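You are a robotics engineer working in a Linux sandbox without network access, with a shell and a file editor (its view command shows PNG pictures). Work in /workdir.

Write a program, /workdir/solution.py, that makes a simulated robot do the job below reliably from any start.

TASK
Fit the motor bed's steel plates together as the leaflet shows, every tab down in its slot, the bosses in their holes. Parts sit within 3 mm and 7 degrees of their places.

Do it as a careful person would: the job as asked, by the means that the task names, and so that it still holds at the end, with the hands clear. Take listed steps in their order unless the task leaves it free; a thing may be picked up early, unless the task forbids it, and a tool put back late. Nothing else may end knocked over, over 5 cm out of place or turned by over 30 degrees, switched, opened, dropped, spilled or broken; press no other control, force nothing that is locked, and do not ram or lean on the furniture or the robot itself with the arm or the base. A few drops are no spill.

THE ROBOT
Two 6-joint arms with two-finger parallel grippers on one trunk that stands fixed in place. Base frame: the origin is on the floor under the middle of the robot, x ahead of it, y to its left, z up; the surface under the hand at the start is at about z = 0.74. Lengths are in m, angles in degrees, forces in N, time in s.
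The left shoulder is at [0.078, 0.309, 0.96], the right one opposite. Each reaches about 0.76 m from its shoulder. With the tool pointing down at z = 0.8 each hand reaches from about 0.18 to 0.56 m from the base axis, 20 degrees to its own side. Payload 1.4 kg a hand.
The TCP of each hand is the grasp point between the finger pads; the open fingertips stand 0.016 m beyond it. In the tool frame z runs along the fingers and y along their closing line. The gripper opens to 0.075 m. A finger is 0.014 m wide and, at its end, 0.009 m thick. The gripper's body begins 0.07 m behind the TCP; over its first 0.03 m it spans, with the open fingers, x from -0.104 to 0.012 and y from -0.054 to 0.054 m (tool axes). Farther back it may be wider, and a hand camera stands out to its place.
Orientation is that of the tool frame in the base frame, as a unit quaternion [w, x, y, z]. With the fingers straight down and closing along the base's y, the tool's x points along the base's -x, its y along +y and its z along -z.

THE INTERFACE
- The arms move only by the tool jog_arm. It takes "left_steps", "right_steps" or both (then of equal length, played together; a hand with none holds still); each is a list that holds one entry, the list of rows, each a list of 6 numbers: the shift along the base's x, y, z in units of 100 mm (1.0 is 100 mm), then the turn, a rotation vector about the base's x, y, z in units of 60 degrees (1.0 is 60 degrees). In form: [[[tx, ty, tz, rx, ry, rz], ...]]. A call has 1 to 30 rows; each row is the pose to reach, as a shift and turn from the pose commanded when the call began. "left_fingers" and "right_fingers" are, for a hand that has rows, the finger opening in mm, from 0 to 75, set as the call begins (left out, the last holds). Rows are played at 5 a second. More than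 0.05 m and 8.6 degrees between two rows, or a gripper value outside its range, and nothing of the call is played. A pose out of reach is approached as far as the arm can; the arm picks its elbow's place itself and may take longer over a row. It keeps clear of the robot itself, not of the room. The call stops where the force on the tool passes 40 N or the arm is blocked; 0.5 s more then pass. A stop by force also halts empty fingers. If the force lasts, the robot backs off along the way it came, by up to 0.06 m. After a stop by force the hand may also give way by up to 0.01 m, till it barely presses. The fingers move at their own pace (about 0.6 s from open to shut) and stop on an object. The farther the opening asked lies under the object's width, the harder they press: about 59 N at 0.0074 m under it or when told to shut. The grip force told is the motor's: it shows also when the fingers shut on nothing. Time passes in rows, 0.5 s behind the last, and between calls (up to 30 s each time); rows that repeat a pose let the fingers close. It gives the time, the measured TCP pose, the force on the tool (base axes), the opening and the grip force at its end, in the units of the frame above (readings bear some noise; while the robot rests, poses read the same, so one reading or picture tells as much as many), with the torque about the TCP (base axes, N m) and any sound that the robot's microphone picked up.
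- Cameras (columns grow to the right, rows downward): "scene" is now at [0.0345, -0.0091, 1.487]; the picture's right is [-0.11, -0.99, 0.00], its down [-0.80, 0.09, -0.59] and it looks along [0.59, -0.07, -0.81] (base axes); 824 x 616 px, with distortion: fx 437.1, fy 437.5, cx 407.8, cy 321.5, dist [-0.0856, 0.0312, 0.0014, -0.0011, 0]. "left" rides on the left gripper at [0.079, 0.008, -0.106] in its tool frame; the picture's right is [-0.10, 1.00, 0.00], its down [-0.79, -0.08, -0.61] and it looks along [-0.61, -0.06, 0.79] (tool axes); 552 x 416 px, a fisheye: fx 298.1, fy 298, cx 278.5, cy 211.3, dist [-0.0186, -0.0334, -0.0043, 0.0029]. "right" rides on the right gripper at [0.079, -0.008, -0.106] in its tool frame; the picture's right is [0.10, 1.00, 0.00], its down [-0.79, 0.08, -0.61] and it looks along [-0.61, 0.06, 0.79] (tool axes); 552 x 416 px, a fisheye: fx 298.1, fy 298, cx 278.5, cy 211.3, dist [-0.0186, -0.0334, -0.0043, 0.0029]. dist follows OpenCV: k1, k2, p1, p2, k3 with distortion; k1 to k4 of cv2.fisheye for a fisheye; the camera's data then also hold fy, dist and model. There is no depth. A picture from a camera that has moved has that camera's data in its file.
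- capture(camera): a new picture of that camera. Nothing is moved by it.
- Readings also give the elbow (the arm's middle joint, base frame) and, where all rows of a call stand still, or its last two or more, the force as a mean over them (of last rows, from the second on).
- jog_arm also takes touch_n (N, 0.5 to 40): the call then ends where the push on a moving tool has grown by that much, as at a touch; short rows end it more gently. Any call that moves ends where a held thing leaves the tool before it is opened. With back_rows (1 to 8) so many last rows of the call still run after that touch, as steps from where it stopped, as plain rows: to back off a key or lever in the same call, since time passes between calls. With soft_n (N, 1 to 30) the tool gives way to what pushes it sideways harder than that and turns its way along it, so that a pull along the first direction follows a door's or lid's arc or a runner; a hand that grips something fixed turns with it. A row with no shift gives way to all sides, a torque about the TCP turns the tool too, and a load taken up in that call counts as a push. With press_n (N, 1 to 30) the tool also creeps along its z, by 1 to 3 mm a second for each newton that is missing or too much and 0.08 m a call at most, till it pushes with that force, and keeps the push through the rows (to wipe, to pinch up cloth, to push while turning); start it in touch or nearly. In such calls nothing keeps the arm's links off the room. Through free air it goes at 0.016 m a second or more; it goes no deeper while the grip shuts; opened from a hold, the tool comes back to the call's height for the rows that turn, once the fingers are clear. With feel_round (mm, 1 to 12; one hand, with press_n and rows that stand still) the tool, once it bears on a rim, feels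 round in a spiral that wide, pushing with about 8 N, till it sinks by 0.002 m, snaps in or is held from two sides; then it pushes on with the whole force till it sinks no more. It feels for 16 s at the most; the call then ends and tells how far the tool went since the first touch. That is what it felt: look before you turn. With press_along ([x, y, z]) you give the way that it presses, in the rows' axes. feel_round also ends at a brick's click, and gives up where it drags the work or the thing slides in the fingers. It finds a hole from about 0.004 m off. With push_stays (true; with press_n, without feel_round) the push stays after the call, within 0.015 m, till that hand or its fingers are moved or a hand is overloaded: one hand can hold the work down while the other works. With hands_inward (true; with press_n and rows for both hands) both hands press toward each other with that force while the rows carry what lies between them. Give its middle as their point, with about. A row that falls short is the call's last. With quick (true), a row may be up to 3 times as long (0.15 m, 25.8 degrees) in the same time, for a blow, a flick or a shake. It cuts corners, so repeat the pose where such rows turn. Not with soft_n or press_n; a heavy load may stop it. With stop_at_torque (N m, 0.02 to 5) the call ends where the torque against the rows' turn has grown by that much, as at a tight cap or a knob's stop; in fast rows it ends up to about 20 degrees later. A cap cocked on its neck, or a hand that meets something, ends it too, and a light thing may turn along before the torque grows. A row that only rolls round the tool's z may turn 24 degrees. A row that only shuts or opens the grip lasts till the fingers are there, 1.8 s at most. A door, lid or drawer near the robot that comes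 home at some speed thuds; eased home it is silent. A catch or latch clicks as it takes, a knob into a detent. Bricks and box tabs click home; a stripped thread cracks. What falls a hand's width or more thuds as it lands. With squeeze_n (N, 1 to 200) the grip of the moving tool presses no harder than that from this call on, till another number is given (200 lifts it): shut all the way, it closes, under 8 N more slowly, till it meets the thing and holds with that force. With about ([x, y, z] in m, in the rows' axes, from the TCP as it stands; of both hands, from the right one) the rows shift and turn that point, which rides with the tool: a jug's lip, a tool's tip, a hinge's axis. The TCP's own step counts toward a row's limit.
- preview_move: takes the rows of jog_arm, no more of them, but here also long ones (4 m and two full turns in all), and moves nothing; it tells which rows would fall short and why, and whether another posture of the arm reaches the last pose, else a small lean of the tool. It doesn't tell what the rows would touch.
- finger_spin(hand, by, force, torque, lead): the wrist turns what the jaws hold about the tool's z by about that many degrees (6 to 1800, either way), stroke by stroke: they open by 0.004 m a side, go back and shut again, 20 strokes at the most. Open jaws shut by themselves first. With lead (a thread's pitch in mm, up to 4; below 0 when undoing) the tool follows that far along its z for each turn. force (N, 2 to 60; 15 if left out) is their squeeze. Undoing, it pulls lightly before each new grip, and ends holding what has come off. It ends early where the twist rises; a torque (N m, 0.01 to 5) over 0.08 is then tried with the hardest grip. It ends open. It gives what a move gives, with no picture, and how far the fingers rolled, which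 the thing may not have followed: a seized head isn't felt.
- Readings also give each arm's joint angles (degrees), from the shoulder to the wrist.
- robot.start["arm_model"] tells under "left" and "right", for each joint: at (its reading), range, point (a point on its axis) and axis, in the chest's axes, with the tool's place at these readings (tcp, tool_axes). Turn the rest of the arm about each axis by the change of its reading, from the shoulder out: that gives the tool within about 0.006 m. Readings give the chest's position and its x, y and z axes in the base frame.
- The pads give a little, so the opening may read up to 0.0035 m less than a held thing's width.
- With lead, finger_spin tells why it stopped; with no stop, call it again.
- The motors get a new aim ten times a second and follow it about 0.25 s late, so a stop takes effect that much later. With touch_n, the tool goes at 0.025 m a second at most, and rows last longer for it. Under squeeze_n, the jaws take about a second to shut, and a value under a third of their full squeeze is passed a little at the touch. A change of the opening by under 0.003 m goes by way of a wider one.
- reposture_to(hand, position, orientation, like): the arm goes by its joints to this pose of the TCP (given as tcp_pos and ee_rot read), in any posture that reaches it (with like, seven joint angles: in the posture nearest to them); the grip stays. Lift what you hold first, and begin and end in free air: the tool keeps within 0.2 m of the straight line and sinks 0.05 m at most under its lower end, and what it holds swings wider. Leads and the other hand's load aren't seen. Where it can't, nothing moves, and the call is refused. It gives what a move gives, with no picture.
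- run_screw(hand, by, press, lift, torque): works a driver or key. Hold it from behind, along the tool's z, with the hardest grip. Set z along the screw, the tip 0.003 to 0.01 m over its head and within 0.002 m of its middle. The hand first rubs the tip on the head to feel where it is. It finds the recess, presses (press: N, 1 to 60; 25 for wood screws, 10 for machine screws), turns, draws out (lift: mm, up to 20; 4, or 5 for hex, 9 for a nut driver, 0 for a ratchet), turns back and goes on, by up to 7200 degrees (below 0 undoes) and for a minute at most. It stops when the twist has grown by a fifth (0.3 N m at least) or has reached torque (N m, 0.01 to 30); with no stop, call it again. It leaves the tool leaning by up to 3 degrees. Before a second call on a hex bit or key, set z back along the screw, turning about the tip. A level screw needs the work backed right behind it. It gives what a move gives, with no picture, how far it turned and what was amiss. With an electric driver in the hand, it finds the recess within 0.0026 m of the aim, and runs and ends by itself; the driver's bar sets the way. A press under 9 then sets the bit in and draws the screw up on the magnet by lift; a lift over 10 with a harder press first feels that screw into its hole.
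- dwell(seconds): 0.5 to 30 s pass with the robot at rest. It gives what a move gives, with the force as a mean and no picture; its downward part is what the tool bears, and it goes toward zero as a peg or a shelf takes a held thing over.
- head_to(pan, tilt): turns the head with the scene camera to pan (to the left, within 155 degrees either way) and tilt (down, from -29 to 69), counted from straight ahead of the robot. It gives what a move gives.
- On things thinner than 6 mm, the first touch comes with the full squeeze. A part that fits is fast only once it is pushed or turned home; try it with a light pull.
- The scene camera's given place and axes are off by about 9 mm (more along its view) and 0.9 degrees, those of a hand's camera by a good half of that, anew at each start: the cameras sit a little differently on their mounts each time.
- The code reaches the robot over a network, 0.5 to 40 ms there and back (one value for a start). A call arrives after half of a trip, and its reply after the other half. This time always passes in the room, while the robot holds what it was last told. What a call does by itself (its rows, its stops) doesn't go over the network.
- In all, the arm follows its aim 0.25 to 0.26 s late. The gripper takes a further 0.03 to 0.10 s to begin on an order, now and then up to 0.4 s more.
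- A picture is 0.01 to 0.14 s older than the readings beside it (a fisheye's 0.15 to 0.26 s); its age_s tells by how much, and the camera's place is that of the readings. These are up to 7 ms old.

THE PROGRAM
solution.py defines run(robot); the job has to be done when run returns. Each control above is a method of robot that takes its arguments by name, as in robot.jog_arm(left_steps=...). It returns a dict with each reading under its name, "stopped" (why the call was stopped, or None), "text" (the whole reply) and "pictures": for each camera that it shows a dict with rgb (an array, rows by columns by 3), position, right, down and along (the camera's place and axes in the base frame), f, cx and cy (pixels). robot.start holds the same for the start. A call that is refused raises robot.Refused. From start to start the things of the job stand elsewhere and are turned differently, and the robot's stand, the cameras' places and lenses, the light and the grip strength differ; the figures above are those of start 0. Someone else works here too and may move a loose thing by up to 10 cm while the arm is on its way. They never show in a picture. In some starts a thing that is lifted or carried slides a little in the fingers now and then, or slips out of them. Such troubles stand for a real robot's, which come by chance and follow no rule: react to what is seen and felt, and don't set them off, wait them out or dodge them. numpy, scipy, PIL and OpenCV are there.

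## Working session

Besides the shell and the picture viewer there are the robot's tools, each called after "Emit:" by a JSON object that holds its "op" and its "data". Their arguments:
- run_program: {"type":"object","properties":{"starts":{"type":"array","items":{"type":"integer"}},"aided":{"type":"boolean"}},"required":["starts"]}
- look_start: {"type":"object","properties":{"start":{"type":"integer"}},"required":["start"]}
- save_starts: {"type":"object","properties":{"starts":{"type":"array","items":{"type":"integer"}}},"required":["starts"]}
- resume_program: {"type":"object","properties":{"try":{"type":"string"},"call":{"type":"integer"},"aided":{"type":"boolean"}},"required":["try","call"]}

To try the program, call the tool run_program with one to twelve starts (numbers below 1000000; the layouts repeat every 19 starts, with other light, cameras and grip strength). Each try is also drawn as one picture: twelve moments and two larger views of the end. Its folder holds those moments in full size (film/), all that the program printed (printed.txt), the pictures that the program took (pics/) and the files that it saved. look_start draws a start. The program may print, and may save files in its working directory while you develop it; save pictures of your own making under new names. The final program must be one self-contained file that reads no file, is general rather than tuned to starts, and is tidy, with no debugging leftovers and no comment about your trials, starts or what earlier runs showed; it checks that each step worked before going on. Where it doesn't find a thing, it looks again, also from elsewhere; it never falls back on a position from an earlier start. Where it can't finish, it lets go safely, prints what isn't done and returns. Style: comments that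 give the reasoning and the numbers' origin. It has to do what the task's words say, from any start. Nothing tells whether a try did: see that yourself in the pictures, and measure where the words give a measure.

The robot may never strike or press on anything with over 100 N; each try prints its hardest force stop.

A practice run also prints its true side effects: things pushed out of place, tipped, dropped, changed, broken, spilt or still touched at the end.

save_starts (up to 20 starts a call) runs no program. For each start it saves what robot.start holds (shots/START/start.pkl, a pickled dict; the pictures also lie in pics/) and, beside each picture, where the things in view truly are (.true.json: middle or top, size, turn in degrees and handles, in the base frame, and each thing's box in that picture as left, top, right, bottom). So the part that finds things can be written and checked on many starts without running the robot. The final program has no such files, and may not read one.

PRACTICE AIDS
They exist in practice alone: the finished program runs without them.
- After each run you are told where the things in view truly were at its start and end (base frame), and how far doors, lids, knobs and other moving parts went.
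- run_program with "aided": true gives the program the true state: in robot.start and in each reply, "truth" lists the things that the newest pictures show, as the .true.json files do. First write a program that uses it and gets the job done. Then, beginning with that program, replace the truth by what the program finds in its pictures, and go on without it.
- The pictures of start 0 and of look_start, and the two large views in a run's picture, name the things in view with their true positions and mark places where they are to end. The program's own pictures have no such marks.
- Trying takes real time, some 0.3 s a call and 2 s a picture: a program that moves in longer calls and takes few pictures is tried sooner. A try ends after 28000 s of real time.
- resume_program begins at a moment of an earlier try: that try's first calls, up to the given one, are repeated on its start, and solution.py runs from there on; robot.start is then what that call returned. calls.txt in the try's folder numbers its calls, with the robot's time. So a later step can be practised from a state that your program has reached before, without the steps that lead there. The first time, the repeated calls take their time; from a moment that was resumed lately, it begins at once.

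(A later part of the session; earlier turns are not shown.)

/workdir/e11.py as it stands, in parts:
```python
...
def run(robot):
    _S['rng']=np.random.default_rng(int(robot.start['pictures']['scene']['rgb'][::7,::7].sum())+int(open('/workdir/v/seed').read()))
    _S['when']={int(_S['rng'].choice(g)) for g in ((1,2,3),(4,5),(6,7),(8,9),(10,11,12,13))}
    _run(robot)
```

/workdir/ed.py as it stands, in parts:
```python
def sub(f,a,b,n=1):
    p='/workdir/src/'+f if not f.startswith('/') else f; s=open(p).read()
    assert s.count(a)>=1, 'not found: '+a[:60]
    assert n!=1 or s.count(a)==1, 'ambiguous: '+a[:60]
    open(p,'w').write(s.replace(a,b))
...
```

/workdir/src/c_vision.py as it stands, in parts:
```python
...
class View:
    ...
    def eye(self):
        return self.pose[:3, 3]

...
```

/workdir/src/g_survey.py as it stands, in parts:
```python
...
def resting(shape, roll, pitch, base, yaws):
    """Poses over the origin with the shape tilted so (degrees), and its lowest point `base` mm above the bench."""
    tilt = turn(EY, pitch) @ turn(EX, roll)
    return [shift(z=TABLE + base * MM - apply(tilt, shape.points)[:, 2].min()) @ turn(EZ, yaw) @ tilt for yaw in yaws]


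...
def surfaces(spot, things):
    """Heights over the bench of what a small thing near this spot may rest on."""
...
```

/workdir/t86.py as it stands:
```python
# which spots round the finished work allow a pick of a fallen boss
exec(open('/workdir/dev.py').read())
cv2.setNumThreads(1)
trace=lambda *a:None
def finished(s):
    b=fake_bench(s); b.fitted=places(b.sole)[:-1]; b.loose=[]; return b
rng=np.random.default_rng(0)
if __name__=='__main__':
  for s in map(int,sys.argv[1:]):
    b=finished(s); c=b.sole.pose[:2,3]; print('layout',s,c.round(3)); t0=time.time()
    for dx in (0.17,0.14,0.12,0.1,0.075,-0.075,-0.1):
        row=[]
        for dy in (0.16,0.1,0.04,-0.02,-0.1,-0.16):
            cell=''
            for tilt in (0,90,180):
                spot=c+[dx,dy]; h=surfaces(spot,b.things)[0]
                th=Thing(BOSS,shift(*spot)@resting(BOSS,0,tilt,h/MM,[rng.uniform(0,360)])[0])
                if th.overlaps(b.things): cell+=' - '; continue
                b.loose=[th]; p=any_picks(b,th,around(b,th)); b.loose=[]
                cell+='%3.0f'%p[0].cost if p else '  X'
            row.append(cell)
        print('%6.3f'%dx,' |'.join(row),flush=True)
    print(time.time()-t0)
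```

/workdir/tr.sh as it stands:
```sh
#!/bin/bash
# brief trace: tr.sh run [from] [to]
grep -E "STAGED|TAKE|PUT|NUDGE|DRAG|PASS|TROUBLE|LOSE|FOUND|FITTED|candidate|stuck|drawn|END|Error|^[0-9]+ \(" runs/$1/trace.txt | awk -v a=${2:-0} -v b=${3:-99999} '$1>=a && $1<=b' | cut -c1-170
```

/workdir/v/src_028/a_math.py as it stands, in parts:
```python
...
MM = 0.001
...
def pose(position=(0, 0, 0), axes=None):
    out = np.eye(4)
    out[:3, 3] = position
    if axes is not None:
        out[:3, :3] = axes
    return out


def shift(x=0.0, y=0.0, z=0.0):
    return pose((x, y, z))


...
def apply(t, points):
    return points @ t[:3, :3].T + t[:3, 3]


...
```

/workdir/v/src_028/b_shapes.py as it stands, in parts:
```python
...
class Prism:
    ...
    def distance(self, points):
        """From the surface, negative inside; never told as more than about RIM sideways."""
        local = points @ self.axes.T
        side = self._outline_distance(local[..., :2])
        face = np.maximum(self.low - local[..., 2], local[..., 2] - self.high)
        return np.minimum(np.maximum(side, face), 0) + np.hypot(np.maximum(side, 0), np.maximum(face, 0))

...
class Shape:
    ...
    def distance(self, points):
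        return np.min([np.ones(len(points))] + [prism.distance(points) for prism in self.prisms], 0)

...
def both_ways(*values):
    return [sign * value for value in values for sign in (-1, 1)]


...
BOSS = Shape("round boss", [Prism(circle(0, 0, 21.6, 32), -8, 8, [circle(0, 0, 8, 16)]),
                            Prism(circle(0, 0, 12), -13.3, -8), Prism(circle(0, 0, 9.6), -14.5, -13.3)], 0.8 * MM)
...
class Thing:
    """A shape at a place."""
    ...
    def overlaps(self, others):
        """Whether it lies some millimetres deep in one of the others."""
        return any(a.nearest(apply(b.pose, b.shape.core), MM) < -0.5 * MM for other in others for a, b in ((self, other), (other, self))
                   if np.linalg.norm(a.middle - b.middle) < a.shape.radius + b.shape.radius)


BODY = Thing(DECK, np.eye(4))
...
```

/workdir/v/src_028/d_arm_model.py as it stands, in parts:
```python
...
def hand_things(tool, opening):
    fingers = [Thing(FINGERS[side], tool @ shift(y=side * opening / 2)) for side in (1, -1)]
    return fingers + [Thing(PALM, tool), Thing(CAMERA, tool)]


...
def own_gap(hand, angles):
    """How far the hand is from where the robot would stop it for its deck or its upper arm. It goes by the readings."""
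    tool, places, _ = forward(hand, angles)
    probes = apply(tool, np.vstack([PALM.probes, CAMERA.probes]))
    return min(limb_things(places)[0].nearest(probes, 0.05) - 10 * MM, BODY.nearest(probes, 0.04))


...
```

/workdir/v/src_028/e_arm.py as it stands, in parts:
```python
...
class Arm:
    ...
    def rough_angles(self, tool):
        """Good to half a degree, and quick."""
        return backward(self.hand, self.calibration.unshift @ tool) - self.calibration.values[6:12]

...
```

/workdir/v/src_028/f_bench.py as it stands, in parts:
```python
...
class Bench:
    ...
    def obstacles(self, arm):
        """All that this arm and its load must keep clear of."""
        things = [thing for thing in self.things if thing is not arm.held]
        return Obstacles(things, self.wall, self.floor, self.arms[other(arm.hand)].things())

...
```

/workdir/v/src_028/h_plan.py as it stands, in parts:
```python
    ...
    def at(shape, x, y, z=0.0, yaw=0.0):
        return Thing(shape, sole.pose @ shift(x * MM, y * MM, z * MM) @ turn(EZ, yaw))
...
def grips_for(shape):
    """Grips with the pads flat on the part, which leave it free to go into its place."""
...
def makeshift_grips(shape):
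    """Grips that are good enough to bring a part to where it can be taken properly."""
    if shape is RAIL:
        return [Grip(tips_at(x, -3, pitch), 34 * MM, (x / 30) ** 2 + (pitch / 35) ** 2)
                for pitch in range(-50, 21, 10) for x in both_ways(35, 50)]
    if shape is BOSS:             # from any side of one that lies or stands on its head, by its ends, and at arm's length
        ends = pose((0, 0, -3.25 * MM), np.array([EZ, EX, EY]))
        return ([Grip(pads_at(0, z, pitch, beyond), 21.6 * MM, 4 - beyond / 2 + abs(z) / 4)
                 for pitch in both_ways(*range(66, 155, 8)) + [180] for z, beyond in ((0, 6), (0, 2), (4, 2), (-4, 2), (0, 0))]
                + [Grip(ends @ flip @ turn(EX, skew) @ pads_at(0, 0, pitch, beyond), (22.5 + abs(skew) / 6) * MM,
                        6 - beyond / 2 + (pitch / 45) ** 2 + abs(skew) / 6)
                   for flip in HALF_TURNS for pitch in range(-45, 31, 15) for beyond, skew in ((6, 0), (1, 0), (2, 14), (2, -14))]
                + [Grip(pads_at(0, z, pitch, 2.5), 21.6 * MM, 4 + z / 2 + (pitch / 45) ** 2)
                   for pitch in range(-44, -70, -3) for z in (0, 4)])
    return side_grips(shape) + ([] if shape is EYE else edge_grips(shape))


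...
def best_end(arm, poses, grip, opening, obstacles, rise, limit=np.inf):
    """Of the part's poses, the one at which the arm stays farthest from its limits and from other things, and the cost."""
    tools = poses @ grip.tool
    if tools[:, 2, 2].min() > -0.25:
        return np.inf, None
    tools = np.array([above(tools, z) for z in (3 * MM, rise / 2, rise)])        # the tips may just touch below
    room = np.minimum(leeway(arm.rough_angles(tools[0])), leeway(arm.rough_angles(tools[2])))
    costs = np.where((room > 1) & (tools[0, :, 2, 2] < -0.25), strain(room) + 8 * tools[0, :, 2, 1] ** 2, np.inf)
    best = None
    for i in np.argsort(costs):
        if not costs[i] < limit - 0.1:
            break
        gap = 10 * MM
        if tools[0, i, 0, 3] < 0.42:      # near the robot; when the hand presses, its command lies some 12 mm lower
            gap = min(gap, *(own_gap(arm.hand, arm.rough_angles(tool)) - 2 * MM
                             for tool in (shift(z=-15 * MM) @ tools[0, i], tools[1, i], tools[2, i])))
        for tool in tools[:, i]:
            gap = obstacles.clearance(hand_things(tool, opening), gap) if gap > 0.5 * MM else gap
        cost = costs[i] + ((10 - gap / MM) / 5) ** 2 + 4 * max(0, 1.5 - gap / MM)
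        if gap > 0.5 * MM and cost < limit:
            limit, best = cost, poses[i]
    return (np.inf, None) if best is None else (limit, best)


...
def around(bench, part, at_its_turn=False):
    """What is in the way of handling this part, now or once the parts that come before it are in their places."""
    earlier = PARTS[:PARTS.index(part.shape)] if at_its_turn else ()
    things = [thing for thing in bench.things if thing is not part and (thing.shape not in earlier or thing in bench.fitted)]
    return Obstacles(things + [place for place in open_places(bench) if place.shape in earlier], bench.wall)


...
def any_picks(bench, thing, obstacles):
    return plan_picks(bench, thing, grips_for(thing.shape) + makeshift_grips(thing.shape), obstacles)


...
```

```bash
cd /workdir && sed -n 1,187p src/d_arm_model.py | grep -n -A28 "def hand_things\|^HAND\|^def tool_axes\|^LOWEST\|^MOUNT" | cut -c1-170 | head -120; grep -n -B1 -A12 "^BOSS" src/b_shapes.py
```

```text
15:LOWEST = np.array([-140, -88, -FOREARM_SLANT / DEG, -178, -88, -118]) * DEG
16-HIGHEST = np.array([140, 118, 85, -2, 88, 118]) * DEG
17-
18-
19-def forward(hand, angles):
20-    """The tool's pose, the joints' places, and the Jacobian (shift and turn in the room's axes)."""
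21-    axes, at, places, spins = np.eye(3), SHOULDER[hand], [], []
22-    for axis, link, angle in zip(JOINT_AXES, LINKS, angles):
23-        places.append(at)
24-        spins.append(axes @ axis)
25-        axes = axes @ rotation(axis * angle)
26-        at = at + axes @ link
27-    places, spins = np.array(places), np.array(spins)
28-    return pose(at, axes @ DOWN), places, np.vstack([cross(spins, at - places).T, spins.T])
29-
30-
31-def backward(hand, tool):
32-    """Joint angles for one or many poses of the tool, elbow up; out of reach, the elbow comes out overstretched."""
33-    axes = tool[..., :3, :3] @ DOWN
34-    x, y, z = (tool[..., :3, 3] - axes @ LINKS[5] - SHOULDER[hand]).T
35-    swing = np.arctan2(y, x)
36-    forth, side, rise = axes.T.swapaxes(0, 1)
37-    forth, side = np.cos(swing) * forth + np.sin(swing) * side, np.cos(swing) * side - np.sin(swing) * forth
38-    pitch = np.arctan2(forth[2], rise[2])
39-    out = np.hypot(x, y) - LINKS[0, 0] - LINKS[3, 2] * np.sin(pitch)
40-    up = z - LINKS[3, 2] * np.cos(pitch)
41-    upper, fore = LINKS[1, 2], np.hypot(LINKS[2, 0], LINKS[2, 2])
42-    bend = np.arccos(np.minimum(np.maximum((out ** 2 + up ** 2 - upper ** 2 - fore ** 2) / (2 * upper * fore), -1), 1))
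43-    lift = np.arctan2(out, up) - np.arctan2(fore * np.sin(bend), upper + fore * np.cos(bend))
--
54:def tool_axes(yaw, pitch=0.0, roll=0.0):
55-    """Fingers down, camera on the near side of `yaw`; a negative pitch points the fingers away from the camera."""
56-    return rotation(EZ * yaw * DEG) @ rotation(EY * pitch * DEG) @ rotation(EX * roll * DEG) @ DOWN
57-
58-
59-# Where the hand cameras are meant to sit in the tool's frame (from the task; the right is the left mirrored).
60:MOUNT = {hand: pose((0.0795, side * 0.0077, -0.1066), orthonormal(np.array(
61-    [[-side * 0.098, -0.787, -0.609], [0.995, -side * 0.077, -side * 0.060], [0, -0.612, 0.791]])))
62-    for hand, side in zip(HANDS, (1, -1))}
63-
64-# A finger from the side, in three slices with their thickness: the task's sizes, and the steps of its back as felt
65-# by lowering it onto an edge.
66-FINGER_SLICES = [([(7, 16), (-7, 16), (-7, 4.2), (-32, 4.2), (-32, -11), (7, -11)], 9),
67-                 ([(7, -11), (-32, -11), (-32, -13.8), (-50, -13.8), (-50, -32), (7, -32)], 18),
68-                 ([(7, -32), (-70, -32), (-70, -50), (-102, -50), (-102, -70), (7, -70)], 25)]
69-FINGERS = {side: Shape("finger", [Prism(outline, *sorted((0, -side * thick)), along="y")
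70-                                  for outline, thick in FINGER_SLICES], 2 * MM) for side in (1, -1)}
71-PALM = Shape("gripper", [Prism(rectangle(-46, 0, 116, 108), -100, -70),
72-                         Prism(circle(-44, 0, 64, 8), -200, -100)], 4 * MM)
73-CAMERA = Shape("hand camera", [Prism([(62, -112), (88, -94), (107, -122), (80, -142)], -22, 22, along="y"),
74-                               Prism(rectangle(26, 0, 84, 26), -122, -104)], 4 * MM)
75-LIMBS = {joint: Shape("arm", [Prism(rectangle(0, 0, 70, 80), -35, np.linalg.norm(LINKS[joint]) / MM + 35)], 8 * MM)
76-         for joint in (1, 2, 3)}
77-
78-# The finger's edges that stand out against the bench in the hand's own camera (x, y from the pad, z in mm).
79-FINGER_LINES = [[(6.6, 0.3, 14.3), (6.6, 2.3, 14.3)],
80-                [(6.6, 2.5, 14.3), (6.6, 3.1, 12.3), (6.6, 5.6, -1.7), (6.6, 8, -13.7), (6.6, 11.4, -21.7), (6.6, 21.8, -46.7)],
81-                [(-6.3, 0, 12.3), (-14.6, 0, 3.3), (-19.7, 0, -3.7), (-34.9, 0, -27.7)]]
82-FINGER_WIRES = {side: Shape("finger", [], lines=[np.array(line) * [1, side, 1] for line in FINGER_LINES]) for side in (1, -1)}
83-
84-
85-def find_mount(hand, pictures, opening):
86-    """The camera's pose in the tool's frame, from where the open fingers show in its pictures."""
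87-    views = [View(picture) for picture in pictures]
88-    for view in views:
--
107:def hand_things(tool, opening):
108-    fingers = [Thing(FINGERS[side], tool @ shift(y=side * opening / 2)) for side in (1, -1)]
109-    return fingers + [Thing(PALM, tool), Thing(CAMERA, tool)]
110-
111-
112-def limb_things(places):
113-    across = unit(cross(EZ, places[1] - places[0]))
114-    along = {joint: unit(places[joint + 1] - places[joint]) for joint in LIMBS}
115-    return [Thing(LIMBS[joint], pose(places[joint], np.c_[cross(across, z), across, z])) for joint, z in along.items()]
116-
117-
118-def own_gap(hand, angles):
119-    """How far the hand is from where the robot would stop it for its deck or its upper arm. It goes by the readings."""
120-    tool, places, _ = forward(hand, angles)
121-    probes = apply(tool, np.vstack([PALM.probes, CAMERA.probes]))
122-    return min(limb_things(places)[0].nearest(probes, 0.05) - 10 * MM, BODY.nearest(probes, 0.04))
123-
124-
125-class Calibration:
126-    """How the true tool pose follows from the joints' readings, learnt from pictures of the sole plate.
127-
128-    Unknown are the shoulder's pose (6), and for each joint its zero, its give under gravity and its backlash,
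129-    and a last small correction at the tool (6).
130-    """
131-    # Give (rad per N m) and backlash (degrees) as measured on these arms; the task tells how far the zeros stray.
132-    USUAL = np.r_[np.zeros(4), -0.7 * DEG, np.zeros(7), np.array([0, 0.4, 1, 6, 4, 0.5]) / 1000,
133-                  np.array([-0.19, -0.04, -0.02, -0.04, -0.07, -0.04]) * DEG, np.zeros(6)]
134-    SPREAD = np.r_[spreads((20, 20, 6), 0.7), np.full(6, 2.5 * DEG), np.array([1, 1, 2, 3, 3, 2]) / 1000, np.full(6, 0.04 * DEG),
135-                   spreads(0.8, 0.25)]
163-    [rectangle(x, 0, 6.4, 17.2) for x in both_ways(25, 75)] + [circle(x, 0, 12.8) for x in both_ways(50)])])
164:BOSS = Shape("round boss", [Prism(circle(0, 0, 21.6, 32), -8, 8, [circle(0, 0, 8, 16)]),
165-                            Prism(circle(0, 0, 12), -13.3, -8), Prism(circle(0, 0, 9.6), -14.5, -13.3)], 0.8 * MM)
166-LONG_STAND = stand("long plate stand", 224, 150, (-55, 0, 55))
167-SHORT_STAND = stand("short plate stand", 174, 196, both_ways(26, 78))
168-REST = Shape("rail rest", [Prism(rectangle(0, y, 118, 16), 0, 14) for y in both_ways(63)]
169-             + [Prism(rectangle(0, 0, 16, 110), 0, 5)], 1.5 * MM)
170-BLOCK = Shape("boss block", [Prism(rectangle(0, 0, 40, 200), 0, 12, [circle(0, y, 13.6) for y in both_ways(26, 78)])])
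171-LEAFLET = Shape("leaflet", [Prism(rectangle(147, 0, 294, 424), -2, 0)], 3 * MM)
172-# The robot's deck and mast, with the 12 mm that it wants its arms to stay off them.
173-DECK = Shape("robot's deck", [Prism(rectangle(112, 0, 100, 900), 820, 894), Prism(circle(0, 0, 130, 12), 894, 1400)], 6 * MM)
174-PLATES = (LONG_RIB, MIDDLE_RIB, END_RIB, EYE)
175-PARTS = (*PLATES, RAIL, BOSS)
176-
```

```bash
cd /workdir; cat /tmp/bash_jobs.1000/3137a5ba2bed/stdout; cat /tmp/a.txt; ps aux --sort=-%cpu | head -5 | cut -c1-150
```

```text
layout 6 [ 0.43 -0.03]
 0.170  -  -  -  |  0  1  2 | -   5 -  |  1  2  3 | -  -  -  |  0  1  3
 0.140  -  -  -  |  0  4  3 | -  -  -  |  0  4  3 |  0  4  3 |  0  2  3
 0.120  -  -  -  |  0  2  3 | -  -  -  |  1  2  3 |  0  2  2 |  0  2  2
 0.100   0  6  3 |  0  4  6 | 10 10  X |  1  5 10 |  0  3  5 |  0  4  2
 0.075   0  3  2 |  0  1  2 |  X  X  X |  X  X  X |  0  4  2 | -0  5  2
layout 17 [0.48 0.01]
 0.170   1  5  1 | -  -  -  | -  -  -  |  1  7  4 | -  -  -  | -  -  - 
 0.140   0  3  1 |  1  4  4 | -  -  -  |  2 13  6 |  0  6  3 |  0  2  3
 0.120   0  1  1 |  1  5  3 | -  -  -  |  3 11  5 |  0  4  3 |  0  4  3
 0.100   0  6  3 |  3 11  6 |  X  X  X |  X  X  X |  3  6  7 |  0  5  3
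 0.075   1  4  2 |  3  4  5 |  X  X  X |  X  X  X |  1  8  4 |  0  5  2
USER       PID %CPU %MEM    VSZ   RSS TTY      STAT START   TIME COMMAND
root      3513  0.8  0.0      0     0 ?        I    20:50   1:27 [kdamond.0]
```

```bash
cd /workdir && kill -- -$(cat /tmp/bash_jobs.1000/3137a5ba2bed/pid); pkill -f t86.py; cat > /tmp/t.py <<'EOF'
import faulthandler; faulthandler.dump_traceback_later(25,exit=True)
__name__='x'
exec(open('/workdir/t86.py').read())
b=finished(6); c=b.sole.pose[:2,3]
for dy in (0.16,0.1,0.04,-0.02,-0.1,-0.16):
  for tilt in (0,90,180):
    spot=c+[-0.075,dy]; h=surfaces(spot,b.things)[0]; t0=time.time()
    th=Thing(BOSS,shift(*spot)@resting(BOSS,0,tilt,h/MM,[rng.uniform(0,360)])[0])
    if th.overlaps(b.things): continue
    b.loose=[th]; p=any_picks(b,th,around(b,th)); b.loose=[]; print(dy,tilt,len(p),time.time()-t0,flush=True)
EOF
timeout 60 python3 /tmp/t.py 2>&1 | tail -30
```

```text
0.16 0 29 3.5848429203033447
0.16 90 51 7.311320781707764
0.16 180 45 11.747044086456299
Timeout (0:00:25)!
Thread 0x00007f596c72c780 (most recent call first):
  File "/workdir/src/a_math.py", line 75 in apply
  File "/workdir/src/b_shapes.py", line 195 in probes
  File "/workdir/src/b_shapes.py", line 226 in clearance
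  File "/workdir/src/h_plan.py", line 159 in best_end
  File "/workdir/src/h_plan.py", line 206 in plan_picks
  File "/workdir/src/h_plan.py", line 216 in any_picks
  File "/tmp/t.py", line 10 in <module>
```

```bash
cd /workdir && sed -n 20,120p src/b_shapes.py; sed -n 176,233p src/b_shapes.py; cat > /tmp/t.py <<'EOF'
__name__='x'
exec(open('/workdir/t86.py').read())
import cProfile,pstats
b=finished(6); c=b.sole.pose[:2,3]
def go():
  for dy,tilt in ((0.16,180),):
    spot=c+[-0.075,dy]; h=surfaces(spot,b.things)[0]; t0=time.time()
    th=Thing(BOSS,shift(*spot)@resting(BOSS,0,tilt,h/MM,[rng.uniform(0,360)])[0])
    b.loose=[th]; p=any_picks(b,th,around(b,th)); b.loose=[]; print(dy,tilt,len(p),time.time()-t0,flush=True)
cProfile.run('go()','/tmp/p'); pstats.Stats('/tmp/p').sort_stats('cumtime').print_stats(14)
print(len(grips_for(BOSS)),len(makeshift_grips(BOSS)))
EOF
timeout 100 python3 /tmp/t.py 2>&1 | tail -24 | cut -c1-150
```

```text
                     1, shift=4)
        self.volume = solid.sum() * self.CELL ** 2 * (self.high - self.low)
        outside, inside = (cv2.distanceTransform(mask, cv2.DIST_L2, cv2.DIST_MASK_PRECISE) for mask in (1 - solid, solid))
        self.table = ((outside - np.maximum(inside - 1, 0)) * self.CELL).astype(np.float16)

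    @staticmethod
    def _wound(loop, sense):
        """Wound so that the material lies to the left."""
        loop = np.array(loop, float) * MM
        area = np.sum(loop[:, 0] * np.roll(loop[:, 1], -1) - loop[:, 1] * np.roll(loop[:, 0], -1))
        return loop if area * sense > 0 else loop[::-1]

    def _outline_distance(self, flat):
        cell = np.rint((flat - self.corner) / self.CELL).astype(int)
        return self.table[np.clip(cell[..., 1], 0, self.table.shape[0] - 1),
                          np.clip(cell[..., 0], 0, self.table.shape[1] - 1)].astype(float)

    def distance(self, points):
        """From the surface, negative inside; never told as more than about RIM sideways."""
        local = points @ self.axes.T
        side = self._outline_distance(local[..., :2])
        face = np.maximum(self.low - local[..., 2], local[..., 2] - self.high)
        return np.minimum(np.maximum(side, face), 0) + np.hypot(np.maximum(side, 0), np.maximum(face, 0))

    def hides(self, eye, points):
        """Which of the lines from the eye to the points pass through the prism."""
        eye, rays = self.axes @ eye, (points - eye) @ self.axes.T
        rays[np.abs(rays) < 1e-9] = 1e-9
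        near, far = (self.box[0] + 0.1 * MM - eye) / rays, (self.box[1] - 0.1 * MM - eye) / rays
        enter = np.maximum(np.minimum(near, far).max(1), 0)
        leave = np.minimum(np.maximum(near, far).min(1), 1)
        hidden = enter < leave
        if hidden.any():
            along = enter[hidden, None] + (leave - enter)[hidden, None] * np.linspace(0.02, 0.98, 9)
            inside = self._outline_distance(eye[:2] + along[..., None] * rays[hidden, None, :2]) < -0.2 * MM
            hidden[hidden] = inside.any(1)
        return hidden

    def edges(self):
        """Each edge as its two ends, the normals of its two faces, and whether it is a sharp one."""
        out = []
        for loop in self.loops:
            ahead = unit(np.roll(loop, -1, 0) - loop)
            outward = np.c_[ahead[:, 1], -ahead[:, 0], np.zeros(len(loop))]
            for i, (a, b) in enumerate(zip(loop, np.roll(loop, -1, 0))):
                out.append(([*a, self.high], [*b, self.high], EZ, outward[i], True))
                out.append(([*a, self.low], [*b, self.low], -EZ, outward[i], True))
                out.append(([*a, self.low], [*a, self.high], outward[i - 1], outward[i],
                            outward[i - 1] @ outward[i] < np.cos(25 * DEG)))
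        return [(*(np.array(v) @ self.axes for v in edge[:4]), edge[4]) for edge in out]


class Shape:
    """Prisms (or bare lines, in mm), with points strewn along their edges for the cameras to look for."""

    def __init__(self, name, prisms, spacing=1.0 * MM, lines=()):
        self.name, self.prisms, self.spacing = name, prisms, spacing
        edges = [edge for prism in prisms for edge in prism.edges()]
        edges += [(a * MM, b * MM, EX, -EX, True) for line in lines for a, b in zip(line, line[1:])]
        rows = []
        for number, (a, b, first, second, sharp) in enumerate(edges):
            length = np.linalg.norm(b - a)
            count = max(1, round(length / spacing))
            for t in (np.arange(count) + 0.5) / count:
                rows.append([*(a + t * (b - a)), *((b - a) / length), *first, *second, sharp, number])
        rows = np.array(rows)
        # Where two prisms meet, an edge may lie buried in the other one.
        rows = rows[self.distance(rows[:, :3] + 0.6 * MM * (rows[:, 6:9] + rows[:, 9:12])) > 0]
        self.points, self.tangents, self.first, self.second = (rows[:, i:i + 3] for i in (0, 3, 6, 9))
        self.sharp, self.edge = rows[:, 12] > 0, rows[:, 13].astype(int)
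        # Golden-ratio ranks: the points under any rank are spread evenly, so far things can be thinned out.
        order = np.lexsort((np.arange(len(rows)), np.round(self.first @ [1, 2, 3], 3) * self.sharp))
        self.rank = np.empty(len(rows))
        self.rank[order] = np.arange(len(rows)) * 0.6180339887 % 1
        self.probes = self.points[self.rank < spacing / (4 * MM)]   # enough to feel for collisions
        core = (self.points - 2.4 * MM * (self.first + self.second))[self.sharp & (self.rank < spacing / (4 * MM))]
        self.core = core[self.distance(core) < -1.8 * MM]           # well inside it
        self.box = np.array([self.points.min(0), self.points.max(0)])
        self.middle = self.box.mean(0)
        self.mass = 7850 * sum(prism.volume for prism in prisms)    # if it is of steel
        self.radius = np.linalg.norm(self.points - self.middle, axis=1).max()

    def distance(self, points):
        return np.min([np.ones(len(points))] + [prism.distance(points) for prism in self.prisms], 0)

    def hides(self, eye, points):
        return np.any([np.zeros(len(points), bool)] + [prism.hides(eye, points) for prism in self.prisms], 0)


def rectangle(x, y, length, width):
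    return [(x + a * length / 2, y + b * width / 2) for a, b in ((-1, -1), (1, -1), (1, 1), (-1, 1))]


def circle(x, y, diameter, corners=24):
    angles = np.arange(corners) * 2 * np.pi / corners
    return np.c_[x + diameter / 2 * np.cos(angles), y + diameter / 2 * np.sin(angles)]


def both_ways(*values):
    return [sign * value for value in values for sign in (-1, 1)]



class Thing:
    """A shape at a place."""

    def __init__(self, shape, place):
        self.shape, self.pose = shape, place
        self.home = None          # of a part that is fitted: its pose by the leaflet
        self.tried = []           # the ways in which it has been taken up
        self.moves = 0            # how often it has been moved only to lie better
        self.balks = 0            # troubles with it since it was last taken up or put down
        self.likely = []          # where it would come to rest if it slipped from the fingers

    @property
    def middle(self):
        return apply(self.pose, self.shape.middle)

    @property
    def probes(self):
        return apply(self.pose, self.shape.probes)

    def nearest(self, points, limit):
        """Distance to the nearest of the points, negative if one is inside, `limit` at most."""
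        local = (points - self.pose[:3, 3]) @ self.pose[:3, :3]
        local = local[np.all((local > self.shape.box[0] - limit) & (local < self.shape.box[1] + limit), 1)]
        return min(limit, self.shape.distance(local).min()) if len(local) else limit

    def overlaps(self, others):
        """Whether it lies some millimetres deep in one of the others."""
        return any(a.nearest(apply(b.pose, b.shape.core), MM) < -0.5 * MM for other in others for a, b in ((self, other), (other, self))
                   if np.linalg.norm(a.middle - b.middle) < a.shape.radius + b.shape.radius)


BODY = Thing(DECK, np.eye(4))


class Obstacles:
    """The bench top, the things on it, a wall at the back that stands for the leaflet and the boxes, and the robot."""
    FAR = 40 * MM                 # any larger clearance is told as this
    SHYNESS = 32 * MM             # the robot refuses to bring its arms nearer to each other than about this

    def __init__(self, things, wall=np.inf, floor=TABLE, arm=()):
        self.things, self.wall, self.floor = [BODY, *things, *arm], wall, floor
        self.pads = np.r_[np.zeros(1 + len(things)), np.full(len(arm), self.SHYNESS)]
        self.probes = [thing.probes for thing in self.things]
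        self.low, self.high = (np.array([end(p, 0) for p in self.probes]).reshape(-1, 3) + sign * (self.pads[:, None] + 3 * MM)
                               for end, sign in ((np.min, -1), (np.max, 1)))

    def clearance(self, movers, least=FAR):
        for mover in movers:
            probes = mover.probes
            low, high = probes.min(0), probes.max(0)
            least = min(least, low[2] - self.floor, self.wall - high[0])
            for i in np.flatnonzero(np.all((self.low < high + least) & (self.high > low - least), 1)):
                pad = self.pads[i] * (mover.shape not in PARTS)
                limit = max(least, 0) + pad
                least = min(least, self.things[i].nearest(probes, limit) - pad, mover.nearest(self.probes[i], limit) - pad)
        return least

         3737519 function calls (3737515 primitive calls) in 13.339 seconds

   Ordered by: cumulative time
   List reduced from 189 to 14 due to restriction <14>

   ncalls  tottime  percall  cumtime  percall filename:lineno(function)
        1    0.000    0.000   13.339   13.339 {built-in method builtins.exec}
        1    0.000    0.000   13.339   13.339 <string>:1(<module>)
        1    0.000    0.000   13.339   13.339 /tmp/t.py:5(go)
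        1    0.000    0.000   13.327   13.327 /workdir/src/h_plan.py:215(any_picks)
        1    0.007    0.007   13.311   13.311 /workdir/src/h_plan.py:193(plan_picks)
      861    0.114    0.000   13.291    0.015 /workdir/src/h_plan.py:142(best_end)
    38548    1.830    0.000    6.859    0.000 /workdir/src/b_shapes.py:197(nearest)
     8804    0.034    0.000    6.650    0.001 /workdir/src/h_plan.py:156(<genexpr>)
     2239    0.300    0.000    6.268    0.003 /workdir/src/b_shapes.py:224(clearance)
     6603    0.078    0.000    5.972    0.001 /workdir/src/d_arm_model.py:118(own_gap)
    15963    0.141    0.000    4.039    0.000 /workdir/src/b_shapes.py:102(distance)
    41166    0.998    0.000    3.448    0.000 /workdir/src/b_shapes.py:37(distance)
    41166    0.835    0.000    2.451    0.000 /workdir/src/b_shapes.py:32(_outline_distance)
     6603    0.189    0.000    2.260    0.000 /workdir/src/d_arm_model.py:112(limb_things)


34 191
```

```bash
cd /workdir && cat > /tmp/e.py <<'EOF'
from ed import *
sub('b_shapes.py','''        core = (self.points - 2.4 * MM * (self.first + self.second))[self.sharp & (self.rank < spacing / (4 * MM))]
        self.core = core[self.distance(core) < -1.8 * MM]           # well inside it
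''','''        core = (self.points - 2.4 * MM * (self.first + self.second))[self.sharp & (self.rank < spacing / (2 * MM))]
        self.core = core[self.distance(core) < -1.8 * MM]           # well inside it
''')
sub('b_shapes.py','''    def clearance(self, movers, least=FAR):
''','''    @staticmethod
    def _cells(points):
        """Numbers of the 2 mm squares that cover 1 by 2 m of the room."""
        cells = (points[..., :2] / (2 * MM) + [0, 500]).astype(int)
        return np.clip(cells[..., 0] * 1000 + cells[..., 1], 0, 499999)

    @functools.cached_property
    def _relief(self):
        heights = np.full(500000, self.floor, np.float32)
        for thing, pad in zip(self.things, self.pads):
            if thing is not BODY and not pad:
                core = apply(thing.pose, thing.shape.core)
                np.maximum.at(heights, self._cells(core), core[:, 2].astype(np.float32))
        return heights

    def bury(self, points):
        """A quick test for many sets of points at once: whether one of a set lies in or under a thing."""
        return np.any(points[..., 2] < self._relief[self._cells(points)], -1)

    def clearance(self, movers, least=FAR):
''')
sub('d_arm_model.py','''def limb_things(places):''','''@functools.lru_cache(maxsize=256)
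def hand_probes(opening):
    return np.vstack([thing.probes for thing in hand_things(np.eye(4), opening)])


def limb_things(places):''')
sub('h_plan.py','''    best = None
    for i in np.argsort(costs):
        if not costs[i] < limit - 0.1:
            break
        gap = 10 * MM
        if tools[0, i, 0, 3] < 0.42:      # near the robot; when the hand presses, its command lies some 12 mm lower
            gap = min(gap, *(own_gap(arm.hand, arm.rough_angles(tool)) - 2 * MM
                             for tool in (shift(z=-15 * MM) @ tools[0, i], tools[1, i], tools[2, i])))
        for tool in tools[:, i]:
            gap = obstacles.clearance(hand_things(tool, opening), gap) if gap > 0.5 * MM else gap
''','''    hopeful, best = np.flatnonzero(costs < limit), None
    low = tools[0, hopeful]
    costs[hopeful[obstacles.bury(hand_probes(opening) @ low[:, :3, :3].swapaxes(1, 2) + low[:, None, :3, 3])]] = np.inf
    for i in np.argsort(costs):
        if not costs[i] < limit - 0.1:
            break
        gap = 10 * MM
        for tool in tools[:, i]:
            gap = obstacles.clearance(hand_things(tool, opening), gap) if gap > 0.5 * MM else gap
        if gap > 0.5 * MM and tools[0, i, 0, 3] < 0.42:   # near the robot; when the hand presses, its command lies 12 mm lower
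            gap = min(gap, *(own_gap(arm.hand, arm.rough_angles(tool)) - 2 * MM
                             for tool in (shift(z=-15 * MM) @ tools[0, i], tools[1, i], tools[2, i])))
''')
sub('h_plan.py','''both_ways(*range(66, 155, 8)) + [180]''','''both_ways(*range(66, 171, 8)) + [180]''')
sub('h_plan.py','''for pitch in range(-44, -70, -3) for z in (0, 4)])''','''for pitch in (-10, -20, -25, *range(-44, -70, -3)) for z in (0, 4)])''')
EOF
PYTHONPATH=. python3 /tmp/e.py; timeout 100 python3 /tmp/t.py 2>&1 | tail -24 | cut -c1-150; (timeout 280 python3 t86.py 17 4 > /tmp/a.txt 2>&1 &); timeout 280 python3 t86.py 6 8; cat /tmp/a.txt
```

```text
         842270 function calls (842266 primitive calls) in 6.008 seconds

   Ordered by: cumulative time
   List reduced from 196 to 14 due to restriction <14>

   ncalls  tottime  percall  cumtime  percall filename:lineno(function)
        1    0.000    0.000    6.007    6.007 {built-in method builtins.exec}
        1    0.000    0.000    6.007    6.007 <string>:1(<module>)
        1    0.000    0.000    6.007    6.007 /tmp/t.py:5(go)
        1    0.000    0.000    5.987    5.987 /workdir/src/h_plan.py:217(any_picks)
        1    0.015    0.015    5.953    5.953 /workdir/src/h_plan.py:195(plan_picks)
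      936    0.250    0.000    5.914    0.006 /workdir/src/h_plan.py:142(best_end)
     1269    0.262    0.000    3.673    0.003 /workdir/src/b_shapes.py:243(clearance)
    11098    0.868    0.000    3.046    0.000 /workdir/src/b_shapes.py:197(nearest)
     3180    0.061    0.000    1.776    0.001 /workdir/src/b_shapes.py:102(distance)
    11232    0.453    0.000    1.534    0.000 /workdir/src/b_shapes.py:37(distance)
     1080    0.008    0.000    1.353    0.001 /workdir/src/h_plan.py:160(<genexpr>)
      810    0.018    0.000    1.195    0.001 /workdir/src/d_arm_model.py:123(own_gap)
    11232    0.353    0.000    1.082    0.000 /workdir/src/b_shapes.py:32(_outline_distance)


34 217
layout 6 [ 0.43 -0.03]
 0.170  -  -  -  |  0  1  2 | -   5 -  |  1  2  3 | -  -  -  |  0  1  3
 0.140  -  -  -  |  0  4  3 | -  -  -  |  0  4  3 |  0  4  3 |  0  2  3
 0.120  -  -  -  |  0  2  3 | -  -  -  |  1  2  3 |  0  2  2 |  0  2  2
 0.100   0  6  2 |  0  4  3 |  5 10  4 |  1  5  3 |  0  3  2 |  0  4  2
 0.075   0  3  2 |  0  1  2 |  X  X  X |  X  X  X |  0  6  2 | -0  5  2
-0.075   0  4  2 |  0  7  2 |  5  5  5 |  3  3  5 |  1  7  4 |  0  4  2
-0.100   0  2  2 |  0  4  3 |  0  5  3 |  0  4  4 |  0  5  4 | -0  1  2
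144.14546489715576
layout 8 [0.37 0.01]
 0.170   2 -   3 |  0  4 -  |  1 -  -  |  0  2  3 | -  -  -  | -  -  - 
 0.140   2  6  3 |  0 -  -  |  0 10 -  |  0  2  3 |  0  2  3 |  0  1  2
 0.120   2  6  5 |  0  3  2 |  0  6  4 |  0  2  3 |  0  1  2 |  0  3  2
 0.100   1  3  3 |  1  5  2 |  3  5  7 |  3  7  5 |  0  5  2 |  0  2  2
 0.075   1  5  4 | -0  1  2 |  2  X  7 |  X  5  7 | -0  2  2 |  0  5  2
-0.075   0  4  2 |  1  3  2 | 11  X  7 |  6  6  6 |  0  8  2 |  0  4  2
layout 17 [0.48 0.01]
 0.170   1  5  1 | -  -  -  | -  -  -  |  1  7  4 | -  -  -  | -  -  - 
 0.140   0  3  1 |  1  4  4 | -  -  -  |  2 13  6 |  0  6  3 |  0  2  3
 0.120   0  1  1 |  1  5  3 | -  -  -  |  3 11  5 |  0  4  3 |  0  4  3
 0.100   0  6  3 |  3 11  5 |  9  X  X |  X  X  X |  3  6  3 |  0  5  3
 0.075   1  4  2 |  3  4  4 |  X  X  X |  X  X  X |  1  8  3 |  0  5  2
-0.075   0  4  2 |  1  8  4 |  4  6  6 |  4  3  5 |  1  7  4 |  0  3  2
-0.100  -0  2  2 |  0  4  3 |  1  2  3 |  1  4  3 |  0  2  3 |  0  2  2
120.6950798034668
layout 4 [0.43 0.01]
 0.170   0  3  1 | -  -  -  | -  -  -  |  1  2  4 | -  -  -  | -  -  - 
 0.140   0  1  1 |  0  2  3 | -  -  -  |  1  5  4 |  0  2  3 |  0  5  3
 0.120   0  1  1 |  0  2  3 | -  -  -  |  1  5  3 |  0  4  3 |  0  3  3
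 0.100   0  4  2 |  0  4  2 |  1  5  3 |  6 10  5 |  0  6  3 |  0  4  3
 0.075   0  4  2 |  0  1  2 |  X  X  X |  X 12  X |  0  2  2 |  0  5  2
-0.075   0  4  2 |  1  4  4 |  4  8  5 |  4  2  5 |  0  8  2 |  0  4  2
```

```bash
cd /workdir && ./tr.sh 028_start14 470 900 | grep -v "^[0-9]* TAKE" | cut -c1-150 | tail -52; ls runs/028_start14/cp*.pkl | sed 's/.*cp//;s/.pkl//' | sort -n | tail -22 | tr '\n' ' '
```

```text
476 FITTED top rail [-0.25 -0.10 -0.09 -0.30 -0.05 0.09] 0.74 516
508 FITTED round boss [0.31 -0.35 -0.33 -0.57 -1.87 0.01] 0.83 170
539 FITTED round boss [-0.65 -0.41 -0.07 0.40 -1.52 0.05] 0.72 190
570 FITTED round boss [0.44 -1.21 -0.91 -0.55 -1.62 -0.01] 0.78 165
580 STAGED DROP round boss 0.69 [0.37 0.09 0.93]
582 TROUBLE the round boss slipped out of the fingers
582 LOSE round boss [0.35 0.10 0.94]
598 candidate round boss [0.356 -0.001 0.758] [0.03 -0.03 -1.00] 0.60
598 FOUND round boss [0.356 -0.001 0.758] [0.03 -0.03 -1.00]
598 TROUBLE the round boss cannot be taken as it lies
598 LOSE round boss [0.356 -0.001 0.758]
611 FOUND round boss [0.348 0.012 0.758] [0.01 0.02 -1.00]
611 TROUBLE the round boss cannot be taken as it lies
611 LOSE round boss [0.348 0.012 0.758]
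624 candidate round boss [0.371 0.116 0.759] [-0.694 0.001 0.720] 0.70
624 FOUND round boss [0.371 0.116 0.759] [-0.694 0.001 0.720]
631 PUT round boss [0.452 -0.360 0.754] [0.00 0.00 1.00]
645 PUT round boss [0.482 -0.120 0.754] [0.00 0.00 1.00]
659 PUT round boss [0.452 -0.420 0.754] [0.00 0.00 1.00]
676 PUT top rail [0.422 -0.480 0.743] [0.00 0.00 1.00]
692 PUT top rail [0.392 0.540 0.743] [0.00 0.00 1.00]
705 PUT lifting eye [0.461 0.301 0.755] [0.00 0.00 1.00]
721 PUT lifting eye [0.443 0.456 0.755] [0.00 0.00 1.00]
739 PUT sloped end rib [0.455 0.352 0.755] [0.00 0.00 1.00]
753 PUT sloped end rib [0.449 0.404 0.755] [0.00 0.00 1.00]
773 PUT square middle rib [0.373 -0.253 0.748] [0.00 0.00 1.00]
790 PUT square middle rib [0.380 -0.308 0.748] [0.00 0.00 1.00]
805 PUT long rib [0.316 -0.205 0.755] [0.00 0.00 1.00]
816 NUDGE round boss left 90 36 [0.382 0.089 0.753] [-0.008 0.080 -0.000] 3
820 TROUBLE the round boss is not quite where it was
821 TROUBLE the round boss cannot be taken as it lies
821 LOSE round boss [0.373 0.116 0.759]
837 FOUND round boss [0.372 0.116 0.760] [0.750 0.007 0.662]
837 NUDGE round boss right -90 0 [0.372 0.122 0.775] [0.000 0.080 0.000] 5
843 TROUBLE the right arm: the pose is out of reach
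845 TROUBLE the right arm: the pose is out of reach
848 TROUBLE the round boss cannot be taken as it lies
848 LOSE round boss [0.373 0.116 0.759]
568 582 597 610 623 637 651 667 683 698 714 732 746 764 783 798 815 819 821 836 843 845 
```

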